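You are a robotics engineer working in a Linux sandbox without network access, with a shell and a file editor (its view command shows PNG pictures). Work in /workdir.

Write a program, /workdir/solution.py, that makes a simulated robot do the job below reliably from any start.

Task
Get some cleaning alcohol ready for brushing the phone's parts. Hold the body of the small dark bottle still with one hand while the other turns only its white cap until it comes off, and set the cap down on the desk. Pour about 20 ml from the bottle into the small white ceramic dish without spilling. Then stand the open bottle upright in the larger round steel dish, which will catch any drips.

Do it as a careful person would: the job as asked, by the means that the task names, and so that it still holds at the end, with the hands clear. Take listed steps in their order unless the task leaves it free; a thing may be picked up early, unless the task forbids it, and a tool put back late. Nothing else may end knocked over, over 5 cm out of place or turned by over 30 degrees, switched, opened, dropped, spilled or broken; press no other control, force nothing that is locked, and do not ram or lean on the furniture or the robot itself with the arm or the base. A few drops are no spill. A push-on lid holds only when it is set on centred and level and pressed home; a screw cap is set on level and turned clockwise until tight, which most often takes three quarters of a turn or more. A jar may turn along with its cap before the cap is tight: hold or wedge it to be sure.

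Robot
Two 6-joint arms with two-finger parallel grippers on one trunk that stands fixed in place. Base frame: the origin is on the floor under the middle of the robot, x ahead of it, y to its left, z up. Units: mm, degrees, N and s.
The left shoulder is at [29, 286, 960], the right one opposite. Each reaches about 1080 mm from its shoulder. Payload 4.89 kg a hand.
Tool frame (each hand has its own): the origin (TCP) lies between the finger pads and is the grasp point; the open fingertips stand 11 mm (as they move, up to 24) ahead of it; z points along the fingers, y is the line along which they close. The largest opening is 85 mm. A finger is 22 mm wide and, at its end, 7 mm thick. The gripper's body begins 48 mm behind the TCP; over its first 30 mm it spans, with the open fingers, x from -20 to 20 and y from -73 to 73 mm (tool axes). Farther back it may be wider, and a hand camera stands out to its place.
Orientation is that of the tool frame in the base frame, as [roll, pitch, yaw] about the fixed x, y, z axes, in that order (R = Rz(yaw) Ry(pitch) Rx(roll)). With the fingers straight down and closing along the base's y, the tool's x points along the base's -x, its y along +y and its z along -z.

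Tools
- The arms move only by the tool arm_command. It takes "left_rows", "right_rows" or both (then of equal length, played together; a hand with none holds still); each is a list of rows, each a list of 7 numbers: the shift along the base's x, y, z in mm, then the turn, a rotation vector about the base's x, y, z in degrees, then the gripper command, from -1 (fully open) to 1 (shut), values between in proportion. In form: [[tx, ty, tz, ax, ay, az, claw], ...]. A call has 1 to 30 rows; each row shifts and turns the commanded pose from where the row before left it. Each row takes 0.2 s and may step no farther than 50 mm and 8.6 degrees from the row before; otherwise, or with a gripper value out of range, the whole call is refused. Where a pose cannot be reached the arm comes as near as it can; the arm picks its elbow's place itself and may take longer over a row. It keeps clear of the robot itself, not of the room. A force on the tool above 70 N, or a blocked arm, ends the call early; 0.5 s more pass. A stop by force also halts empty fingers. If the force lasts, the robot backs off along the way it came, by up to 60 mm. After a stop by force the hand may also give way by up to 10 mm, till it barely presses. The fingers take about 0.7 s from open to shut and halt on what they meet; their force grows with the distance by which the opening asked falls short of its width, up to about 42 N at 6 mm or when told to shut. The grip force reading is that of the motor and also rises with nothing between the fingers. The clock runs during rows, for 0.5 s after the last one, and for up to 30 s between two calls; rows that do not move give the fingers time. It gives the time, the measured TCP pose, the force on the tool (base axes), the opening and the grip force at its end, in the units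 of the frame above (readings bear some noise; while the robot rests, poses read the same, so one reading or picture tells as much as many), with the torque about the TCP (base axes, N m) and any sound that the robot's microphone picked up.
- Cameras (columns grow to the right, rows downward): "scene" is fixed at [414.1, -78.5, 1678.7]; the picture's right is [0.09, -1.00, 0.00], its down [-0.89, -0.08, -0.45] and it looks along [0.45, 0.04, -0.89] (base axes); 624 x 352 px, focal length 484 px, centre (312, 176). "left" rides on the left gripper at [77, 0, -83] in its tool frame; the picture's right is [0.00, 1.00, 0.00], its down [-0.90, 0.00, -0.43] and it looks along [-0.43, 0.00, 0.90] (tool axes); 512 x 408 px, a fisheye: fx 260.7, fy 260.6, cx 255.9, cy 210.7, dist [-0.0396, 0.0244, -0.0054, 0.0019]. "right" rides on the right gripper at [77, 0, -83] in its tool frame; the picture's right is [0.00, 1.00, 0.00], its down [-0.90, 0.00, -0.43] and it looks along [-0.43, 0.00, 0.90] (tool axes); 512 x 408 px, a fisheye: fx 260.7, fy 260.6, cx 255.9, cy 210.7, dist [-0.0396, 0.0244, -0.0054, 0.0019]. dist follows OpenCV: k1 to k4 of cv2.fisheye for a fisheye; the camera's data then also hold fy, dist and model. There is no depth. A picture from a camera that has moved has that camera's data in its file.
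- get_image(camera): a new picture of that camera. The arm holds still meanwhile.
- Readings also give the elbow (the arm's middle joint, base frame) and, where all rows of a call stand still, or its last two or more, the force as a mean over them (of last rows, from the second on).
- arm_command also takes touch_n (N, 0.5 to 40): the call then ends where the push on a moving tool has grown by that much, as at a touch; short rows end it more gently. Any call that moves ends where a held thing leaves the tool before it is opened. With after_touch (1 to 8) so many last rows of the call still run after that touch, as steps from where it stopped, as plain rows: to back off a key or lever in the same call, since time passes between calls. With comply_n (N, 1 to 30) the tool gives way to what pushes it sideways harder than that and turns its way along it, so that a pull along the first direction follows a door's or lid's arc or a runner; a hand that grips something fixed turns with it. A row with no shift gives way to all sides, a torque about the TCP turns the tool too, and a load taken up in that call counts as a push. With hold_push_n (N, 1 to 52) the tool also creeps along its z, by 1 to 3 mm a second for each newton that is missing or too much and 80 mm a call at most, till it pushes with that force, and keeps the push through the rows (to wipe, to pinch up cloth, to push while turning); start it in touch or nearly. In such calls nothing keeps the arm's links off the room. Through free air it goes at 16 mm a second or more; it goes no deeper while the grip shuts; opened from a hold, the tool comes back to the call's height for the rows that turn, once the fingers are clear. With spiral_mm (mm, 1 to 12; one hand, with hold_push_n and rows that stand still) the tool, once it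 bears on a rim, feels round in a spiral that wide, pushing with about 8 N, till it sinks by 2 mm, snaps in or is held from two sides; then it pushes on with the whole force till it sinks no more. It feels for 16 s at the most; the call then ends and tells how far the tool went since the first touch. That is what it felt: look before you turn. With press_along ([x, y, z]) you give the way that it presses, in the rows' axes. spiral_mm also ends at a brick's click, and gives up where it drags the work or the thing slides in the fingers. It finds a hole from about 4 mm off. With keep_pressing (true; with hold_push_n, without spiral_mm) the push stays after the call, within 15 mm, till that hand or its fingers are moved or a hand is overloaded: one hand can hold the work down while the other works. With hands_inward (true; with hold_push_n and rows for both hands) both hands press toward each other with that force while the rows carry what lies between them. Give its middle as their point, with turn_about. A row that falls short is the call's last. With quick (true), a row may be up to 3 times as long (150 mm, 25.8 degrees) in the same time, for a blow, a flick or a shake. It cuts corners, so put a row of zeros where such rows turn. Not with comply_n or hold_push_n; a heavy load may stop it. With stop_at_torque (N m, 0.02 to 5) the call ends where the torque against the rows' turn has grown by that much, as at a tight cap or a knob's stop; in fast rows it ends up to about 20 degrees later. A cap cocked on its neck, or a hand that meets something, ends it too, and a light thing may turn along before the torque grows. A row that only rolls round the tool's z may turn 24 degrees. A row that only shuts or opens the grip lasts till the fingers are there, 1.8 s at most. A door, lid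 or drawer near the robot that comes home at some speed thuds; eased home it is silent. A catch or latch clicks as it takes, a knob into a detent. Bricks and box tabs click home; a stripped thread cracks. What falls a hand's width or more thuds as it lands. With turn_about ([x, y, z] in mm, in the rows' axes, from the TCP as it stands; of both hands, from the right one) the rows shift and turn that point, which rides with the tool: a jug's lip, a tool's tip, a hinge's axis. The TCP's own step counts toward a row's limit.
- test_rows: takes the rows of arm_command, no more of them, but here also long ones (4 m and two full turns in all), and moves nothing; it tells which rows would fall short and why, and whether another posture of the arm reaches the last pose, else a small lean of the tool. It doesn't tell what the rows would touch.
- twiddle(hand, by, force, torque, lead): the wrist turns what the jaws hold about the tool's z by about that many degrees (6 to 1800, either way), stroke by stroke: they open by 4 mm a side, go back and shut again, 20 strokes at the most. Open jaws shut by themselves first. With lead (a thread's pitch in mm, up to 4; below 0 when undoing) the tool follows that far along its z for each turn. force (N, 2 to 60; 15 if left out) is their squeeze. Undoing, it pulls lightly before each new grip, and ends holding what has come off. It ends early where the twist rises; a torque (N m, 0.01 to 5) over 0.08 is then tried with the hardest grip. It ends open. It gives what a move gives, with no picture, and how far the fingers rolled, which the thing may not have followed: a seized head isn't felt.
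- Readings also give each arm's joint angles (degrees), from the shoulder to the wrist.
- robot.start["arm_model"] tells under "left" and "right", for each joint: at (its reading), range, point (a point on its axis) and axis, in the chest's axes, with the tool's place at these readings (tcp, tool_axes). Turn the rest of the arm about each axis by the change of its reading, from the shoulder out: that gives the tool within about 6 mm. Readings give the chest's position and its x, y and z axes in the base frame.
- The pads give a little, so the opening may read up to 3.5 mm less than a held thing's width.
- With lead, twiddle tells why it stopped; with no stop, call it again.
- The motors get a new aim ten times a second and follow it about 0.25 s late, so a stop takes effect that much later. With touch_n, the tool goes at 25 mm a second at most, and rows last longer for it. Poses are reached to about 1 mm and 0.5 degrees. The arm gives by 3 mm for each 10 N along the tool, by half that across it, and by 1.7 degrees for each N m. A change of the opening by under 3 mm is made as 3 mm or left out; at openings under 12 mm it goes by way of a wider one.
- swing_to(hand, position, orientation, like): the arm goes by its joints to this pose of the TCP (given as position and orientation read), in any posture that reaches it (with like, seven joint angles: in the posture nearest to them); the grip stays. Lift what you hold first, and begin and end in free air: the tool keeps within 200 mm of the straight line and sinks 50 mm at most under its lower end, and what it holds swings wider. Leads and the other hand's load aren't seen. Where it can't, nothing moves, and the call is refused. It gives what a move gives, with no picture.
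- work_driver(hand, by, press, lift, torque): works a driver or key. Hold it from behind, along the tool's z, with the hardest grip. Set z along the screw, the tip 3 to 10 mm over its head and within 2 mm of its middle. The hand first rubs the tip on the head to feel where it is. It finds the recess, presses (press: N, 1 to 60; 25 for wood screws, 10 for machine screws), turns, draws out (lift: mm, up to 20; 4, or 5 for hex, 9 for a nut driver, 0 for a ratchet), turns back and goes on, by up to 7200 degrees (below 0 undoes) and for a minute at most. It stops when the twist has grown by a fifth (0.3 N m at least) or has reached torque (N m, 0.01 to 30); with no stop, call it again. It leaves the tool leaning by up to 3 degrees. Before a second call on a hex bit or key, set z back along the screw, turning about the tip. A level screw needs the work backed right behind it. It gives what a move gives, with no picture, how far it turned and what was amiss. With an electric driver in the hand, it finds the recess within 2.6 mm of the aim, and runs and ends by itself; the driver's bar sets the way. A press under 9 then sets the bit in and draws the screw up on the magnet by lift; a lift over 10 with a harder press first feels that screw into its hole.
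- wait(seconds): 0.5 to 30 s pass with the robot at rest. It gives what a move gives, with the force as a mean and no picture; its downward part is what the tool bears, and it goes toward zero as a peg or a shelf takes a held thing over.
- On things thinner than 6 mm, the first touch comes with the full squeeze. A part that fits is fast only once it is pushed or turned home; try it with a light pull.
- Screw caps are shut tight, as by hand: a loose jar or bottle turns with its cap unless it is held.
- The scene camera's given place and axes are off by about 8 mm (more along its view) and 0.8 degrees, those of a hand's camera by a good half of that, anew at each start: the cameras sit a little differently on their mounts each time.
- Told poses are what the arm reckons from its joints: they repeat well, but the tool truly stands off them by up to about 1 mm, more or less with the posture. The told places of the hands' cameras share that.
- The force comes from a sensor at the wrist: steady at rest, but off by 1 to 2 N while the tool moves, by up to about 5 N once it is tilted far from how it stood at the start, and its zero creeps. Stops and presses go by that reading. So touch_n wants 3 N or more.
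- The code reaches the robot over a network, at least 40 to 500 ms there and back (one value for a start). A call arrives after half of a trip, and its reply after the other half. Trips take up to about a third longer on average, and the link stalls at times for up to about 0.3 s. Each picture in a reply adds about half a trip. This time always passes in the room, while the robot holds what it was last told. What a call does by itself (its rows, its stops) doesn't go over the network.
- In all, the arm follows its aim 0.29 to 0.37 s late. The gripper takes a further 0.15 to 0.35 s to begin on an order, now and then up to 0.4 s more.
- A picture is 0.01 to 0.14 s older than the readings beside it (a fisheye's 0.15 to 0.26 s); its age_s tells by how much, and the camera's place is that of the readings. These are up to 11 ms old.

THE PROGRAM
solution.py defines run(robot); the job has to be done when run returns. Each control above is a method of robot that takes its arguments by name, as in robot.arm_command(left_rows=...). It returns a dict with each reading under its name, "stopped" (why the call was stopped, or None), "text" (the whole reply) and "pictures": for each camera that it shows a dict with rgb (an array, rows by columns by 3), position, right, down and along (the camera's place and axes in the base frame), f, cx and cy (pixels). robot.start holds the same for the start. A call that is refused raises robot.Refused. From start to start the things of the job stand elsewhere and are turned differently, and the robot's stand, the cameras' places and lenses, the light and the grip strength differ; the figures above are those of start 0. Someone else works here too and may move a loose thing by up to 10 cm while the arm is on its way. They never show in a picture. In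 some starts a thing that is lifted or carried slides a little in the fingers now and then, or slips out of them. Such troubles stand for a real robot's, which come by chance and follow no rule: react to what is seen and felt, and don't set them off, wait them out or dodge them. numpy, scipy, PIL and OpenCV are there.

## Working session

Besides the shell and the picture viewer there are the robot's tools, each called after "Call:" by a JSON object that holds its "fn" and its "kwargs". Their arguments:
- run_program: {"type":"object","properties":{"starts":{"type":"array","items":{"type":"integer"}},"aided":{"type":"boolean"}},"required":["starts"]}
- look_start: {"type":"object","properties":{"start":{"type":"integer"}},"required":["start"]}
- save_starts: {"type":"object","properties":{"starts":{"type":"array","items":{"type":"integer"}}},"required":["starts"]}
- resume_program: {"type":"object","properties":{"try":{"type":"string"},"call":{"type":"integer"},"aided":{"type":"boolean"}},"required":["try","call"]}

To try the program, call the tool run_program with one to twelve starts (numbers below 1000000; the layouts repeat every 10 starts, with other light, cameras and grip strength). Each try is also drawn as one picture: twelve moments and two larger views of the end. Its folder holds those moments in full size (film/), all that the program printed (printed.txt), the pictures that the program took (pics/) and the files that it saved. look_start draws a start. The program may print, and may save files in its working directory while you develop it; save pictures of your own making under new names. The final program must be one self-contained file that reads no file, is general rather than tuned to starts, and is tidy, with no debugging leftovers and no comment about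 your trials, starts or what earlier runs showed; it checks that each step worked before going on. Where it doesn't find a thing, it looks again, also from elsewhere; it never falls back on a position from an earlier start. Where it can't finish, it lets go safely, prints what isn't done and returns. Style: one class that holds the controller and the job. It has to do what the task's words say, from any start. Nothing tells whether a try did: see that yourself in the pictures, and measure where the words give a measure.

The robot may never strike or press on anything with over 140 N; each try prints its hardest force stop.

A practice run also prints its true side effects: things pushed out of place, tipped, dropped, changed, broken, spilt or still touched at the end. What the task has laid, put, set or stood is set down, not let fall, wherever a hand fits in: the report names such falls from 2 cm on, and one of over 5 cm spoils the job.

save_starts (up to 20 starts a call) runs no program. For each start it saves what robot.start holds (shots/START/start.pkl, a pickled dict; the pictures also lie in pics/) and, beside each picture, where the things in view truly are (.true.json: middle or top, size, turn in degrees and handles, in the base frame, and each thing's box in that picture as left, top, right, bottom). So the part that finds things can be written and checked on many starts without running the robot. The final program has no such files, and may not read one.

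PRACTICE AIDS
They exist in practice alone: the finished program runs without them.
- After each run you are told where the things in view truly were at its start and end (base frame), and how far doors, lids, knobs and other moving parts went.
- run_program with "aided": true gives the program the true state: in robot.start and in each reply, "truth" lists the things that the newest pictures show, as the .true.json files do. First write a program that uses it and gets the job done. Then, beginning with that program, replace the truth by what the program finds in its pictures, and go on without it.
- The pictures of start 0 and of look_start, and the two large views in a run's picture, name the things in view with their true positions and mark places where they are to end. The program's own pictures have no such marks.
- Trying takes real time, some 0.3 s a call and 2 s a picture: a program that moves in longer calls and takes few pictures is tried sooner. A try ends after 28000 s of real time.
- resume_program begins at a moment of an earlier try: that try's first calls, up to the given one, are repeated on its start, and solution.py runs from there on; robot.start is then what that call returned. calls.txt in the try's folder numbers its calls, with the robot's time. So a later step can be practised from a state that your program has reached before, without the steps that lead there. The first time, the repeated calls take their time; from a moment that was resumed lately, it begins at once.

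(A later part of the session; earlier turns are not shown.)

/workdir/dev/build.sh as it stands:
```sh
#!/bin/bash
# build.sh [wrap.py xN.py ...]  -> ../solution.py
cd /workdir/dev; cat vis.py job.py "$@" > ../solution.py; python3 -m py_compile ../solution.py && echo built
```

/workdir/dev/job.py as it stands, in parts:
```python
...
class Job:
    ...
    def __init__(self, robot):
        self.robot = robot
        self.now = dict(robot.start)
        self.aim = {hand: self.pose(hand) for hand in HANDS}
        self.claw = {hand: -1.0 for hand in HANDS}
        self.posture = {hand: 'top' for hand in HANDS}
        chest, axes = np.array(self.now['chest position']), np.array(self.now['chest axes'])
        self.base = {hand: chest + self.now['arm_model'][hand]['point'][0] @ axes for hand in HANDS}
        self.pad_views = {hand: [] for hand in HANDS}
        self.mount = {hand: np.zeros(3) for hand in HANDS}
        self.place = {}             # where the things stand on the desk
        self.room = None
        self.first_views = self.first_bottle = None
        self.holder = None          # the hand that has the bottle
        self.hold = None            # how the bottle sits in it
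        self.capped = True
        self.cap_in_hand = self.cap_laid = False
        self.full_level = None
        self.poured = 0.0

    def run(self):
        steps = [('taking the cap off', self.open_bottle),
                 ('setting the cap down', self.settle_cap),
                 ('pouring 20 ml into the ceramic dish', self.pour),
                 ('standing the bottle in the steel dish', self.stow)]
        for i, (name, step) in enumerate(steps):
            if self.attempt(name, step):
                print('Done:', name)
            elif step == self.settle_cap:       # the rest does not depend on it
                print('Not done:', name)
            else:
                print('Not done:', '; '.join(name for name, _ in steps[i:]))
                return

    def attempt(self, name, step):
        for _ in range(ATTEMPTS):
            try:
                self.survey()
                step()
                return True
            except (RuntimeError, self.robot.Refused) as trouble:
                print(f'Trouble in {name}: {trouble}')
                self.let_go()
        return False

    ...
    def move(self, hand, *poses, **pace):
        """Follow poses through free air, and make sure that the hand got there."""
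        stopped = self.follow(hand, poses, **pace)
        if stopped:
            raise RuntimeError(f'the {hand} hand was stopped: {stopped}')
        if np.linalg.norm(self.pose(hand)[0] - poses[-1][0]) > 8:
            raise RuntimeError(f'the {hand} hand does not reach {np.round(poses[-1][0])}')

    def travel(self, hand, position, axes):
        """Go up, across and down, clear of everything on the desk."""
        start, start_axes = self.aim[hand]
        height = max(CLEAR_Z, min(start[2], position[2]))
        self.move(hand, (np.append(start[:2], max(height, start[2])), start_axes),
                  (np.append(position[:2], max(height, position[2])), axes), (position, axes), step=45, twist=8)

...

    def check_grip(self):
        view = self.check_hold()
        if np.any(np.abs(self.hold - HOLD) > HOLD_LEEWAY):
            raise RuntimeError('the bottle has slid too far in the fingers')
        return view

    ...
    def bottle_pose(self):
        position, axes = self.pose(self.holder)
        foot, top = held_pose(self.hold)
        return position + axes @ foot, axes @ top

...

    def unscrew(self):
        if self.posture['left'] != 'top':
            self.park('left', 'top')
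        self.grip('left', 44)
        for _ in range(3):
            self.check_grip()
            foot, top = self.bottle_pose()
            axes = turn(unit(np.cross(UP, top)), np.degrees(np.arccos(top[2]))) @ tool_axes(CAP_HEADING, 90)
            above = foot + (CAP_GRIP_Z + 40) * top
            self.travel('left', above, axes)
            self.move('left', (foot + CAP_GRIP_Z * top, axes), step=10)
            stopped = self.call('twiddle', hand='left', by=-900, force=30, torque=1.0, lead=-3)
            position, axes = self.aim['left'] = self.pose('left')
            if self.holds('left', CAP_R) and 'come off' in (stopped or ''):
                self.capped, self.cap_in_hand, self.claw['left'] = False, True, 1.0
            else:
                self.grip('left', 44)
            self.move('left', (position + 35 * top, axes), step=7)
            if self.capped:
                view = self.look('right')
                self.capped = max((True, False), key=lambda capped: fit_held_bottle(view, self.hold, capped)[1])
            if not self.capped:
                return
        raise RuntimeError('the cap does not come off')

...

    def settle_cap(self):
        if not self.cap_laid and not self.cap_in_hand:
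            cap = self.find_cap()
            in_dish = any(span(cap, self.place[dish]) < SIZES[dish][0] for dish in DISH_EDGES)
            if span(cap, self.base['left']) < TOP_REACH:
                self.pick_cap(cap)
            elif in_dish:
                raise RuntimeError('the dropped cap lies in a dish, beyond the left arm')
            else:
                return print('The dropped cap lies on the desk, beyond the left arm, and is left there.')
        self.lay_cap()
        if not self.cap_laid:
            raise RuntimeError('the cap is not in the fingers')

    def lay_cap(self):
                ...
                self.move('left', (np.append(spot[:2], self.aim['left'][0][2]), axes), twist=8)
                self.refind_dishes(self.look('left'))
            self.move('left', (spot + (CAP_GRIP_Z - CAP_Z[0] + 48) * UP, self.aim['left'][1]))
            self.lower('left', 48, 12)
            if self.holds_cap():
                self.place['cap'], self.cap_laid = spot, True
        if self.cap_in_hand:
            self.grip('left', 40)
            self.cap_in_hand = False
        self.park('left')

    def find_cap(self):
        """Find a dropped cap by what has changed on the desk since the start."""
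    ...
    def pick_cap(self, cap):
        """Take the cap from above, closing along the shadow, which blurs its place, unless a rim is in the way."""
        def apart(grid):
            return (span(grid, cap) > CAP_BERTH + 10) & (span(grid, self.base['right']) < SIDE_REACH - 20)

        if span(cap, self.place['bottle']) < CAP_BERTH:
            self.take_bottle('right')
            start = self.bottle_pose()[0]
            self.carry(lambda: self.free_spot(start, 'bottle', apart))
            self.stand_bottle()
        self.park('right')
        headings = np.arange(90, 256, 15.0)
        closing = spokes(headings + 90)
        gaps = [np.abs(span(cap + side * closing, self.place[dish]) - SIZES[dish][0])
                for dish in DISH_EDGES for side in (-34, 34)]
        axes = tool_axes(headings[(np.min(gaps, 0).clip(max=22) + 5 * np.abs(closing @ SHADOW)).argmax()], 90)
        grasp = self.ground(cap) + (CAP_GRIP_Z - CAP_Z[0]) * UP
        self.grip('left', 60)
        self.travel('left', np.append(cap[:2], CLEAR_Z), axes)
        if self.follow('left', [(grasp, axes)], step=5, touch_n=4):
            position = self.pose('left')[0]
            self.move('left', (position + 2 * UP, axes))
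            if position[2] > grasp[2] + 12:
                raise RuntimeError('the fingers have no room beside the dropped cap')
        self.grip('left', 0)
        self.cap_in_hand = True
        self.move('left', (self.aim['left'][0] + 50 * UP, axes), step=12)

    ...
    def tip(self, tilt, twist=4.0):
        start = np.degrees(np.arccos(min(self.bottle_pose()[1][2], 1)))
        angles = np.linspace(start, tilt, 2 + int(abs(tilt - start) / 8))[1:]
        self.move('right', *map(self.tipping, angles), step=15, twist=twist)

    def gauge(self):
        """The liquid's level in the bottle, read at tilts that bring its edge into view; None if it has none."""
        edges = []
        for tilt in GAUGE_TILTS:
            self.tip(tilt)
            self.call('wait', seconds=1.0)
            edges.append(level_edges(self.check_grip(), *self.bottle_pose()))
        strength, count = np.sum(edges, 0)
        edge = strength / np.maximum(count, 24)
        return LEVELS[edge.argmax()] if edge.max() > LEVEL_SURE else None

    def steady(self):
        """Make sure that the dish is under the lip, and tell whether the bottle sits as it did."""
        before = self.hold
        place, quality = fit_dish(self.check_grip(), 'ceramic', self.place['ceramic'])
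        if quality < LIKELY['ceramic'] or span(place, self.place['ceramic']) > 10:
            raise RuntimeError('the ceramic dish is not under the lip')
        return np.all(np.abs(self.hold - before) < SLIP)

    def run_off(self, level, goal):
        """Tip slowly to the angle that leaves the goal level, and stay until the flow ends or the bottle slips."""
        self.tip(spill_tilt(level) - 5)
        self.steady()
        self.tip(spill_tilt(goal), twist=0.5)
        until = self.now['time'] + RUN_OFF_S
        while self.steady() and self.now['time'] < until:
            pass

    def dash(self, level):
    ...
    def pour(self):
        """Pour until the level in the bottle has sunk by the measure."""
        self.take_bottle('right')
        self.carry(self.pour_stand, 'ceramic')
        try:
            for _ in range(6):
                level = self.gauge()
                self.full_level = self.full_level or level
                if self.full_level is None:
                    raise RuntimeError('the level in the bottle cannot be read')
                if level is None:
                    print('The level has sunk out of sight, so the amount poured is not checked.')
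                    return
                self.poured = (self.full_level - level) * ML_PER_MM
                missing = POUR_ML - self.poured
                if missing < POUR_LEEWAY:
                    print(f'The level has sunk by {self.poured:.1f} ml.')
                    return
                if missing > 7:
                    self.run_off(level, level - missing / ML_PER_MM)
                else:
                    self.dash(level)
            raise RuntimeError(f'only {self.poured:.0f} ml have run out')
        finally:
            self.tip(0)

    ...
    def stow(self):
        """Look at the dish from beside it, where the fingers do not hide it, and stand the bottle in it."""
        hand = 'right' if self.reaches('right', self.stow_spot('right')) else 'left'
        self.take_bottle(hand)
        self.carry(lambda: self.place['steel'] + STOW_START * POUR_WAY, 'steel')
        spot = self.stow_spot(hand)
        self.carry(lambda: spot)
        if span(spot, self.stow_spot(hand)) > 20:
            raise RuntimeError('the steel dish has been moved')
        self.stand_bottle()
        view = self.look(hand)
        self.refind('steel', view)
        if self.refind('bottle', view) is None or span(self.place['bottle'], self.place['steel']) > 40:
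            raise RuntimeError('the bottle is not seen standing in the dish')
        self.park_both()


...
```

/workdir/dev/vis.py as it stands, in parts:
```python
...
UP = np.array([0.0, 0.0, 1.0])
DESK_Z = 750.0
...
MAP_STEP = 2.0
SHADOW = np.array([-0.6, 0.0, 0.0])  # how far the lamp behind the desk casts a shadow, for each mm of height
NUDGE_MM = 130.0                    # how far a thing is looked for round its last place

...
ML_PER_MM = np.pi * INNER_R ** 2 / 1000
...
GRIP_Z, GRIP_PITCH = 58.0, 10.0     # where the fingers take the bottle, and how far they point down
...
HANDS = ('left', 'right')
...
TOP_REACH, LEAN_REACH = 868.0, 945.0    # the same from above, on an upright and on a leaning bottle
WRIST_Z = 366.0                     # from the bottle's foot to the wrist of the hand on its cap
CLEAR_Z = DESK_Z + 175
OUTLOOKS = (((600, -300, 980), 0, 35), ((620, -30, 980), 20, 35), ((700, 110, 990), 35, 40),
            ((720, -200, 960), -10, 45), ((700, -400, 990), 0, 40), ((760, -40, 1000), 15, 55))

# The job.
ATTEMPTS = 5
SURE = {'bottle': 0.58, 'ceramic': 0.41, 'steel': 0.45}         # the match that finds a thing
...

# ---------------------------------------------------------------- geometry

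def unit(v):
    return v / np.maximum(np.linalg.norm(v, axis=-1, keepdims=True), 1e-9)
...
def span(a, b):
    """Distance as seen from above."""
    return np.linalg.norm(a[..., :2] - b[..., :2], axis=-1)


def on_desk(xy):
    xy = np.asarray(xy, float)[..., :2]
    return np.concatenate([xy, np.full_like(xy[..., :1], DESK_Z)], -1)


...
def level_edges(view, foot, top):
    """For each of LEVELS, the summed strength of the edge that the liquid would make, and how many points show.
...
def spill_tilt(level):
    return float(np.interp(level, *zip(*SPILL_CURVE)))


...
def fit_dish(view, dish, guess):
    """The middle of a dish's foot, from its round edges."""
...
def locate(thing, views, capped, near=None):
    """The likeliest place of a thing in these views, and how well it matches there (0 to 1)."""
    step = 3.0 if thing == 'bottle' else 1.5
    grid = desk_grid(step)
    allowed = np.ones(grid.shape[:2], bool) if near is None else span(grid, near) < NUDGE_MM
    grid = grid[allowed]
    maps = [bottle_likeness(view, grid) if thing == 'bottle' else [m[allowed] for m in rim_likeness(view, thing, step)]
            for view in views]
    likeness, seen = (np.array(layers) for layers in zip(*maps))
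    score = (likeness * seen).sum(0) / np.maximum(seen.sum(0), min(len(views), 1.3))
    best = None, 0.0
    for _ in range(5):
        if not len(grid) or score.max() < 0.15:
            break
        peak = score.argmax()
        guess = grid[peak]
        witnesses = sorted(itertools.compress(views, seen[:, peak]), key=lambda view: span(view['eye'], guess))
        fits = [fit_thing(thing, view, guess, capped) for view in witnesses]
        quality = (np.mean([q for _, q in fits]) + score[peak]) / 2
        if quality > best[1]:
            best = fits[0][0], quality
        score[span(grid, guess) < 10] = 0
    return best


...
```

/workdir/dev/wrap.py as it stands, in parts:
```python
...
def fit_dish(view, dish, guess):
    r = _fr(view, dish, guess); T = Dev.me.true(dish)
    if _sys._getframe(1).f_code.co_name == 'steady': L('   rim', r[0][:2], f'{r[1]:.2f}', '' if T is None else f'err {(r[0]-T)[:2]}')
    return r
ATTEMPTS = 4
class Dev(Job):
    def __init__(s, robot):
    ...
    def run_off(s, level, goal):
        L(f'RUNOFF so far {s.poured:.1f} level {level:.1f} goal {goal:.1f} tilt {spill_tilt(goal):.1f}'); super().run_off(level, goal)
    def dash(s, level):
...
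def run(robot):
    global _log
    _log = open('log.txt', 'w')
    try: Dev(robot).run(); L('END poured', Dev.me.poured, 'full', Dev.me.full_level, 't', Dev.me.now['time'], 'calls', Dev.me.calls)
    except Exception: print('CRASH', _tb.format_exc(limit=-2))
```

```bash
cd /workdir/dev; python3 - <<'E'
v=open('vis.py').read(); j=open('job.py').read()
def sub(s,a,b):
    assert s.count(a)==1,(s.count(a),a); return s.replace(a,b)
v=sub(v,"    grid = grid[allowed]\n","    grid = grid[allowed] + (0 if near is None else near - on_desk(near))\n")
j=sub(j,"span(self.place['bottle'], self.place['steel']) > 40:","span(self.place['bottle'], self.place['steel']) > STOW_LEEWAY:")
j=sub(j,"edges.append(level_edges(self.check_grip(), *self.bottle_pose()))","edges.append(level_edges(self.check_pour(), *self.bottle_pose()))")
j=sub(j,'''    def steady(self):
        """Make sure that the dish is under the lip, and tell whether the bottle sits as it did."""
        before = self.hold
        place, quality = fit_dish(self.check_grip(), 'ceramic', self.place['ceramic'])
        if quality < LIKELY['ceramic'] or span(place, self.place['ceramic']) > 10:
            raise RuntimeError('the ceramic dish is not under the lip')
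        return np.all(np.abs(self.hold - before) < SLIP)

''','')
j=sub(j,'''    def gauge(self):''','''    def check_pour(self):
        """Make sure of the grip, and that the ceramic dish is where the lip is aimed."""
        view = self.check_grip()
        place, quality = fit_dish(view, 'ceramic', self.place['ceramic'])
        if quality < LIKELY['ceramic'] or span(place, self.place['ceramic']) > 10:
            raise RuntimeError('the ceramic dish is not under the lip')
        return view

    def gauge(self):''')
j=sub(j,'''        self.steady()
        self.tip(spill_tilt(goal), twist=0.5)
        until = self.now['time'] + RUN_OFF_S
        while self.steady() and self.now['time'] < until:
            pass
''','''        self.check_pour()
        hold = self.hold
        self.tip(spill_tilt(goal), twist=0.5)
        until = self.now['time'] + RUN_OFF_S
        while self.now['time'] < until and np.all(np.abs(self.hold - hold) < SLIP):
            self.check_pour()
''')
j=sub(j,"        self.steady()\n        self.move('right', *[","        self.check_pour()\n        self.move('right', *[")
j=sub(j,"if span(cap, self.base['left']) < TOP_REACH:\n                self.pick_cap","if span(cap, self.base['left']) < TOP_REACH + 20:\n                self.pick_cap")
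j=sub(j,"self.travel('left', np.append(cap[:2], CLEAR_Z), axes)","self.travel('left', grasp + 85 * UP, axes)")
j=sub(j,'''            if self.attempt(name, step):
                print('Done:', name)
            elif step == self.settle_cap:       # the rest does not depend on it
                print('Not done:', name)
            else:
                print('Not done:', '; '.join(name for name, _ in steps[i:]))
                return
''','''            if self.attempt(name, step):
                continue
            if step != self.settle_cap:
                print('Not done:', '; '.join(name for name, _ in steps[i:]))
                return
            print('Not done:', name)        # the rest does not depend on where the cap lies
        print('The open bottle stands in the steel dish.')
''')
j=sub(j,'''                return print('The dropped cap lies on the desk, beyond the left arm, and is left there.')
''','''                print('The cap was dropped; it lies on the desk beyond the left arm, and is left there.')
                return
''')
j=sub(j,"        self.poured = 0.0\n","")
j=sub(j,"self.poured = (self.full_level - level) * ML_PER_MM\n                missing = POUR_ML - self.poured","poured = (self.full_level - level) * ML_PER_MM\n                missing = POUR_ML - poured")
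j=sub(j,"print(f'The level has sunk by {self.poured:.1f} ml.')","print(f'By the level in the bottle, {poured:.1f} ml are poured.')")
j=sub(j,"f'only {self.poured:.0f} ml have run out'","'too little has run out'")
j=sub(j,'''        self.pad_views = {hand: [] for hand in HANDS}
        self.mount = {hand: np.zeros(3) for hand in HANDS}
        self.place = {}             # where the things stand on the desk
        self.room = None
        self.first_views = self.first_bottle = None
''','''        self.pad_views = {hand: [] for hand in HANDS}
        self.mount = {hand: np.zeros(3) for hand in HANDS}      # how far each camera sits from its told place
        self.place = {}             # where the things stand on the desk
        self.room = None            # how much bare desk lies round each place
        self.first_views = None     # the desk as it was found
        self.first_bottle = None
''')
j=sub(j,"        self.cap_in_hand = self.cap_laid = False\n        self.full_level = None\n","        self.cap_in_hand = False\n        self.cap_laid = False\n        self.full_level = None      # the level in the bottle before pouring\n")
j=sub(j,"    def attempt(self, name, step):\n","    def attempt(self, name, step):\n        \"\"\"Try a step, and after trouble try it anew with empty hands.\"\"\"\n")
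j=sub(j,"    def settle_cap(self):\n","    def settle_cap(self):\n        \"\"\"Set the cap down, after picking it up again if it has been dropped.\"\"\"\n")
j=sub(j,"    def unscrew(self):\n","    def unscrew(self):\n        \"\"\"Turn the cap off and lift it clear; if the hand comes away empty, look whether it is still on.\"\"\"\n")
j=sub(j,"    def check_grip(self):\n","    def check_grip(self):\n        \"\"\"As check_hold, but a bottle that has slid far has to be set down and taken anew.\"\"\"\n")

a=v.index("# The job.\n"); b=v.index("\n\n# ---------------------------------------------------------------- geometry")
v=v[:a]+'''# How well a picture has to match.
SURE = {'bottle': 0.58, 'ceramic': 0.41, 'steel': 0.45}     # to find a thing
LIKELY = {'bottle': 0.47, 'ceramic': 0.3, 'steel': 0.43}    # to confirm its known place
HALF_HIDDEN = 0.3                                           # the same for the bottle between the fingers
CAP_SURE, LEVEL_SURE = 0.42, 0.014                          # to find a dropped cap, and the liquid's level

# The job.
ATTEMPTS = 6
HOLD = np.array([0.0, 0.0, -1.0, GRIP_PITCH])       # the bottle's shift and lean in the fingers, as it should be
HOLD_LEEWAY = np.array([9.0, 4.0, 9.0, 8.0])        # beyond this it is taken anew
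SLIP = np.array([3.0, 3.0, 3.0, 1.5])               # beyond this the pouring is broken off
APPROACH = ((125, 55, 25), (50, 9, 10), (0, 0, 3))  # how far back and up the hand stops, and the leeway there
CARRY_Z, LEG_MM = 14.0, 90.0                        # how high the bottle is carried, and how far between looks
ROOM_WANTED = {'bottle': 30.0, 'cap': 65.0}         # bare desk round a thing that is set down
CAP_GRIP_Z, CAP_HEADING = 123.0, 150.0              # the left TCP over the bottle's foot, and that hand's turn
CAP_BERTH = 140.0                                   # how far the bottle has to be from a cap that is picked up
POUR_WAY, POUR_HEADING = np.array([0.0, -1.0, 0.0]), -32.0      # where the bottle tips to, and the hand points
POUR_START = 120.0                                  # the upright bottle's distance from the ceramic dish
LIP_SHORT, LIP_Z = 12.0, 49.0                       # the lip's place: short of the dish's middle, over the desk
POUR_ML, POUR_LEEWAY = 20.0, 2.2
GAUGE_TILTS, RUN_OFF_S = (25, 42, 60), 8.0
STOW_START, STOW_SHORT, STOW_LEEWAY = 140.0, 10.0, 48.0         # distances from the steel dish's middle
'''+v[b:]
v=sub(v,"SHADOW = np.array([-0.6, 0.0, 0.0])  # how far the lamp behind the desk casts a shadow, for each mm of height\n","SHADOW = np.array([-0.6, 0, 0])     # how the lamp behind the desk casts a shadow, for each mm of height\n")
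v=sub(v,"OUTLOOKS = (((600","# Where the right hand looks at the desk from: position, heading and pitch.\nOUTLOOKS = (((600")
v=sub(v,"CLEAR_Z = DESK_Z + 175\n","CLEAR_Z = DESK_Z + 175              # the height at which an empty hand travels\n")
open('vis.py','w').write(v); open('job.py','w').write(j)
w=open('wrap.py').read()
w=w.replace("== 'steady'","== 'check_pour'").replace("so far {s.poured:.1f}","so far {(s.full_level-level)*ML_PER_MM:.1f}").replace("Dev.me.poured","0").replace("ATTEMPTS = 4\n","")
open('wrap.py','w').write(w)
E
./build.sh; awk 'length>120{print FILENAME": "FNR": "length}' ../solution.py; python3 -m pyflakes ../solution.py 2>&1 | head; for c in $(grep -oE '^[A-Z_, ]+ =' ../solution.py | tr -d '=,' ); do n=$(grep -cw $c ../solution.py); [ $n -lt 2 ] && echo unused $c; done; for f in $(grep -oP 'def \K\w+' ../solution.py | sort -u); do n=$(grep -cw $f ../solution.py); [ $n -lt 2 ] && echo unused $f; done; wc -l ../solution.py; sed -n '/^class Job/,$p' ../solution.py | sed -n '/the cap$/,$p'
```

```text
built
python3.13: No module named pyflakes
unused __init__
1125 ../solution.py
    # ------------------------------------------------------------ the cap

    def open_bottle(self):
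        if self.capped:
            self.take_bottle('right')
            self.offer_cap()
            self.unscrew()

    def offer_cap(self):
        """If the left hand cannot come straight down on the cap, lift the bottle and lean it that way."""
        base = self.base['left']
        foot = on_desk(self.bottle_pose()[0])
        if span(foot, base) < TOP_REACH:
            return
        if span(foot, base) > LEAN_REACH:
            self.carry(lambda: self.free_spot(foot, 'bottle', lambda grid: span(grid, base) < LEAN_REACH - 5))
            foot = on_desk(self.bottle_pose()[0])
        lean = np.degrees(np.arcsin((span(foot, base) - TOP_REACH + 15) / WRIST_Z))
        tipped = turn(np.cross(UP, unit(on_desk(base) - foot)), lean)
        heading = self.heading('right', foot)
        self.move('right', self.holding(foot + 15 * UP, heading), self.holding(foot + 15 * UP, heading, tipped),
                  step=8, twist=3)

    def unscrew(self):
        """Turn the cap off and lift it clear; if the hand comes away empty, look whether it is still on."""
        if self.posture['left'] != 'top':
            self.park('left', 'top')
        self.grip('left', 44)
        for _ in range(3):
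            self.check_grip()
            foot, top = self.bottle_pose()
            axes = turn(unit(np.cross(UP, top)), np.degrees(np.arccos(top[2]))) @ tool_axes(CAP_HEADING, 90)
            above = foot + (CAP_GRIP_Z + 40) * top
            self.travel('left', above, axes)
            self.move('left', (foot + CAP_GRIP_Z * top, axes), step=10)
            stopped = self.call('twiddle', hand='left', by=-900, force=30, torque=1.0, lead=-3)
            position, axes = self.aim['left'] = self.pose('left')
            if self.holds('left', CAP_R) and 'come off' in (stopped or ''):
                self.capped, self.cap_in_hand, self.claw['left'] = False, True, 1.0
            else:
                self.grip('left', 44)
            self.move('left', (position + 35 * top, axes), step=7)
            if self.capped:
                view = self.look('right')
                self.capped = max((True, False), key=lambda capped: fit_held_bottle(view, self.hold, capped)[1])
            if not self.capped:
                return
        raise RuntimeError('the cap does not come off')

    def holds_cap(self):
        """Whether the left fingers have the cap, by its sides or by its ends."""
        return self.cap_in_hand and 13 < self.now['left_opening'] < 31

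    def settle_cap(self):
        """Set the cap down, after picking it up again if it has been dropped."""
        if not self.cap_laid and not self.cap_in_hand:
            cap = self.find_cap()
            in_dish = any(span(cap, self.place[dish]) < SIZES[dish][0] for dish in DISH_EDGES)
            if span(cap, self.base['left']) < TOP_REACH + 20:
                self.pick_cap(cap)
            elif in_dish:
                raise RuntimeError('the dropped cap lies in a dish, beyond the left arm')
            else:
                print('The cap was dropped; it lies on the desk beyond the left arm, and is left there.')
                return
        self.lay_cap()
        if not self.cap_laid:
            raise RuntimeError('the cap is not in the fingers')

    def lay_cap(self):
        """Set the cap down on bare desk, well clear of the bottle and the right hand, which makes way if it must."""
        def suits(grid):
            position, axes = self.aim['right']
            if self.holder:
                apart = (grid - position) @ spokes(bearing(axes[:, 2]) + 90) > 115
            else:
                apart = span(grid, self.place['bottle']) > CAP_BERTH - 15
            return apart & (span(grid, self.base['left']) < TOP_REACH)

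        if self.holds_cap():
            if self.holder and not self.free_places('cap', suits).any():
                foot = on_desk(self.bottle_pose()[0])
                away = foot + 140 * POUR_WAY
                position, axes = self.aim['left']
                self.move('left', (position + (self.clearance(np.linspace(foot, away, 12)) - CARRY_Z) * UP, axes))
                self.carry(lambda: away)
            axes = tool_axes(CAP_HEADING, 90)
            for _ in range(4):
                spot = self.free_spot(self.aim['left'][0], 'cap', suits)
                if span(spot, self.aim['left'][0]) < 12:
                    break
                self.move('left', (np.append(spot[:2], self.aim['left'][0][2]), axes), twist=8)
                self.refind_dishes(self.look('left'))
            self.move('left', (spot + (CAP_GRIP_Z - CAP_Z[0] + 48) * UP, self.aim['left'][1]))
            self.lower('left', 48, 12)
            if self.holds_cap():
                self.place['cap'], self.cap_laid = spot, True
        if self.cap_in_hand:
            self.grip('left', 40)
            self.cap_in_hand = False
        self.park('left')

    def find_cap(self):
        """Find a dropped cap by what has changed on the desk since the start."""
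        views = next(self.look_round())
        cap, plainness = new_spot(self.first_views, views, self.first_bottle, self.place['bottle'])
        if plainness < CAP_SURE:
            raise RuntimeError('the dropped cap is not to be seen')
        self.place['cap'] = cap
        return cap

    def pick_cap(self, cap):
        """Take the cap from above, closing along the shadow, which blurs its place, unless a rim is in the way."""
        def apart(grid):
            return (span(grid, cap) > CAP_BERTH + 10) & (span(grid, self.base['right']) < SIDE_REACH - 20)

        if span(cap, self.place['bottle']) < CAP_BERTH:
            self.take_bottle('right')
            start = self.bottle_pose()[0]
            self.carry(lambda: self.free_spot(start, 'bottle', apart))
            self.stand_bottle()
        self.park('right')
        headings = np.arange(90, 256, 15.0)
        closing = spokes(headings + 90)
        gaps = [np.abs(span(cap + side * closing, self.place[dish]) - SIZES[dish][0])
                for dish in DISH_EDGES for side in (-34, 34)]
        axes = tool_axes(headings[(np.min(gaps, 0).clip(max=22) + 5 * np.abs(closing @ SHADOW)).argmax()], 90)
        grasp = self.ground(cap) + (CAP_GRIP_Z - CAP_Z[0]) * UP
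        self.grip('left', 60)
        self.travel('left', grasp + 85 * UP, axes)
        if self.follow('left', [(grasp, axes)], step=5, touch_n=4):
            position = self.pose('left')[0]
            self.move('left', (position + 2 * UP, axes))
            if position[2] > grasp[2] + 12:
                raise RuntimeError('the fingers have no room beside the dropped cap')
        self.grip('left', 0)
        self.cap_in_hand = True
        self.move('left', (self.aim['left'][0] + 50 * UP, axes), step=12)

    def clear_left_hand(self):
        if self.posture['left'] == 'top':
            self.lay_cap()

    # ------------------------------------------------------------ pouring

    def pour_stand(self):
        return self.place['ceramic'] - POUR_START * POUR_WAY

    def tipping(self, tilt):
        """The tool pose that tips the bottle by this angle with its lip over the ceramic dish."""
        tipped = turn(np.cross(UP, POUR_WAY), tilt)
        sin, cos = np.sin(np.radians(tilt)), np.cos(np.radians(tilt))
        short = max(LIP_SHORT, POUR_START - MOUTH_R * cos - MOUTH_Z * sin)
        height = max(LIP_Z, self.clearance(self.pour_stand()) + MOUTH_Z * cos + (BODY_R - MOUTH_R) * sin)
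        lip = self.place['ceramic'] - short * POUR_WAY + height * UP
        return self.holding(lip - tipped @ (MOUTH_Z * UP + MOUTH_R * POUR_WAY), POUR_HEADING, tipped)

    def tip(self, tilt, twist=4.0):
        start = np.degrees(np.arccos(min(self.bottle_pose()[1][2], 1)))
        angles = np.linspace(start, tilt, 2 + int(abs(tilt - start) / 8))[1:]
        self.move('right', *map(self.tipping, angles), step=15, twist=twist)

    def check_pour(self):
        """Make sure of the grip, and that the ceramic dish is where the lip is aimed."""
        view = self.check_grip()
        place, quality = fit_dish(view, 'ceramic', self.place['ceramic'])
        if quality < LIKELY['ceramic'] or span(place, self.place['ceramic']) > 10:
            raise RuntimeError('the ceramic dish is not under the lip')
        return view

    def gauge(self):
        """The liquid's level in the bottle, read at tilts that bring its edge into view; None if it has none."""
        edges = []
        for tilt in GAUGE_TILTS:
            self.tip(tilt)
            self.call('wait', seconds=1.0)
            edges.append(level_edges(self.check_pour(), *self.bottle_pose()))
        strength, count = np.sum(edges, 0)
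        edge = strength / np.maximum(count, 24)
        return LEVELS[edge.argmax()] if edge.max() > LEVEL_SURE else None

    def run_off(self, level, goal):
        """Tip slowly to the angle that leaves the goal level, and stay until the flow ends or the bottle slips."""
        self.tip(spill_tilt(level) - 5)
        self.check_pour()
        hold = self.hold
        self.tip(spill_tilt(goal), twist=0.5)
        until = self.now['time'] + RUN_OFF_S
        while self.now['time'] < until and np.all(np.abs(self.hold - hold) < SLIP):
            self.check_pour()

    def dash(self, level):
        """Let out about 4 ml with one short dip: so small a rest would otherwise cling in the neck."""
        onset = spill_tilt(level)
        self.tip(onset - 5)
        self.check_pour()
        self.move('right', *[self.tipping(onset + extra) for extra in (0, 5.5, -8)], step=15, twist=2)

    def pour(self):
        """Pour until the level in the bottle has sunk by the measure."""
        self.take_bottle('right')
        self.carry(self.pour_stand, 'ceramic')
        try:
            for _ in range(6):
                level = self.gauge()
                self.full_level = self.full_level or level
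                if self.full_level is None:
                    raise RuntimeError('the level in the bottle cannot be read')
                if level is None:
                    print('The level has sunk out of sight, so the amount poured is not checked.')
                    return
                poured = (self.full_level - level) * ML_PER_MM
                missing = POUR_ML - poured
                if missing < POUR_LEEWAY:
                    print(f'By the level in the bottle, {poured:.1f} ml are poured.')
                    return
                if missing > 7:
                    self.run_off(level, level - missing / ML_PER_MM)
                else:
                    self.dash(level)
            raise RuntimeError('too little has run out')
        finally:
            self.tip(0)

    # ------------------------------------------------------------ the steel dish

    def stow_spot(self, hand):
        """A little short of the dish's middle, so that the rim stays clear of the gripper's body."""
        return self.place['steel'] - STOW_SHORT * spokes(self.heading(hand, self.place['steel']))

    def stow(self):
        """Look at the dish from beside it, where the fingers do not hide it, and stand the bottle in it."""
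        hand = 'right' if self.reaches('right', self.stow_spot('right')) else 'left'
        self.take_bottle(hand)
        self.carry(lambda: self.place['steel'] + STOW_START * POUR_WAY, 'steel')
        spot = self.stow_spot(hand)
        self.carry(lambda: spot)
        if span(spot, self.stow_spot(hand)) > 20:
            raise RuntimeError('the steel dish has been moved')
        self.stand_bottle()
        view = self.look(hand)
        self.refind('steel', view)
        if self.refind('bottle', view) is None or span(self.place['bottle'], self.place['steel']) > STOW_LEEWAY:
            raise RuntimeError('the bottle is not seen standing in the dish')
        self.park_both()


def run(robot):
    Job(robot).run()
```

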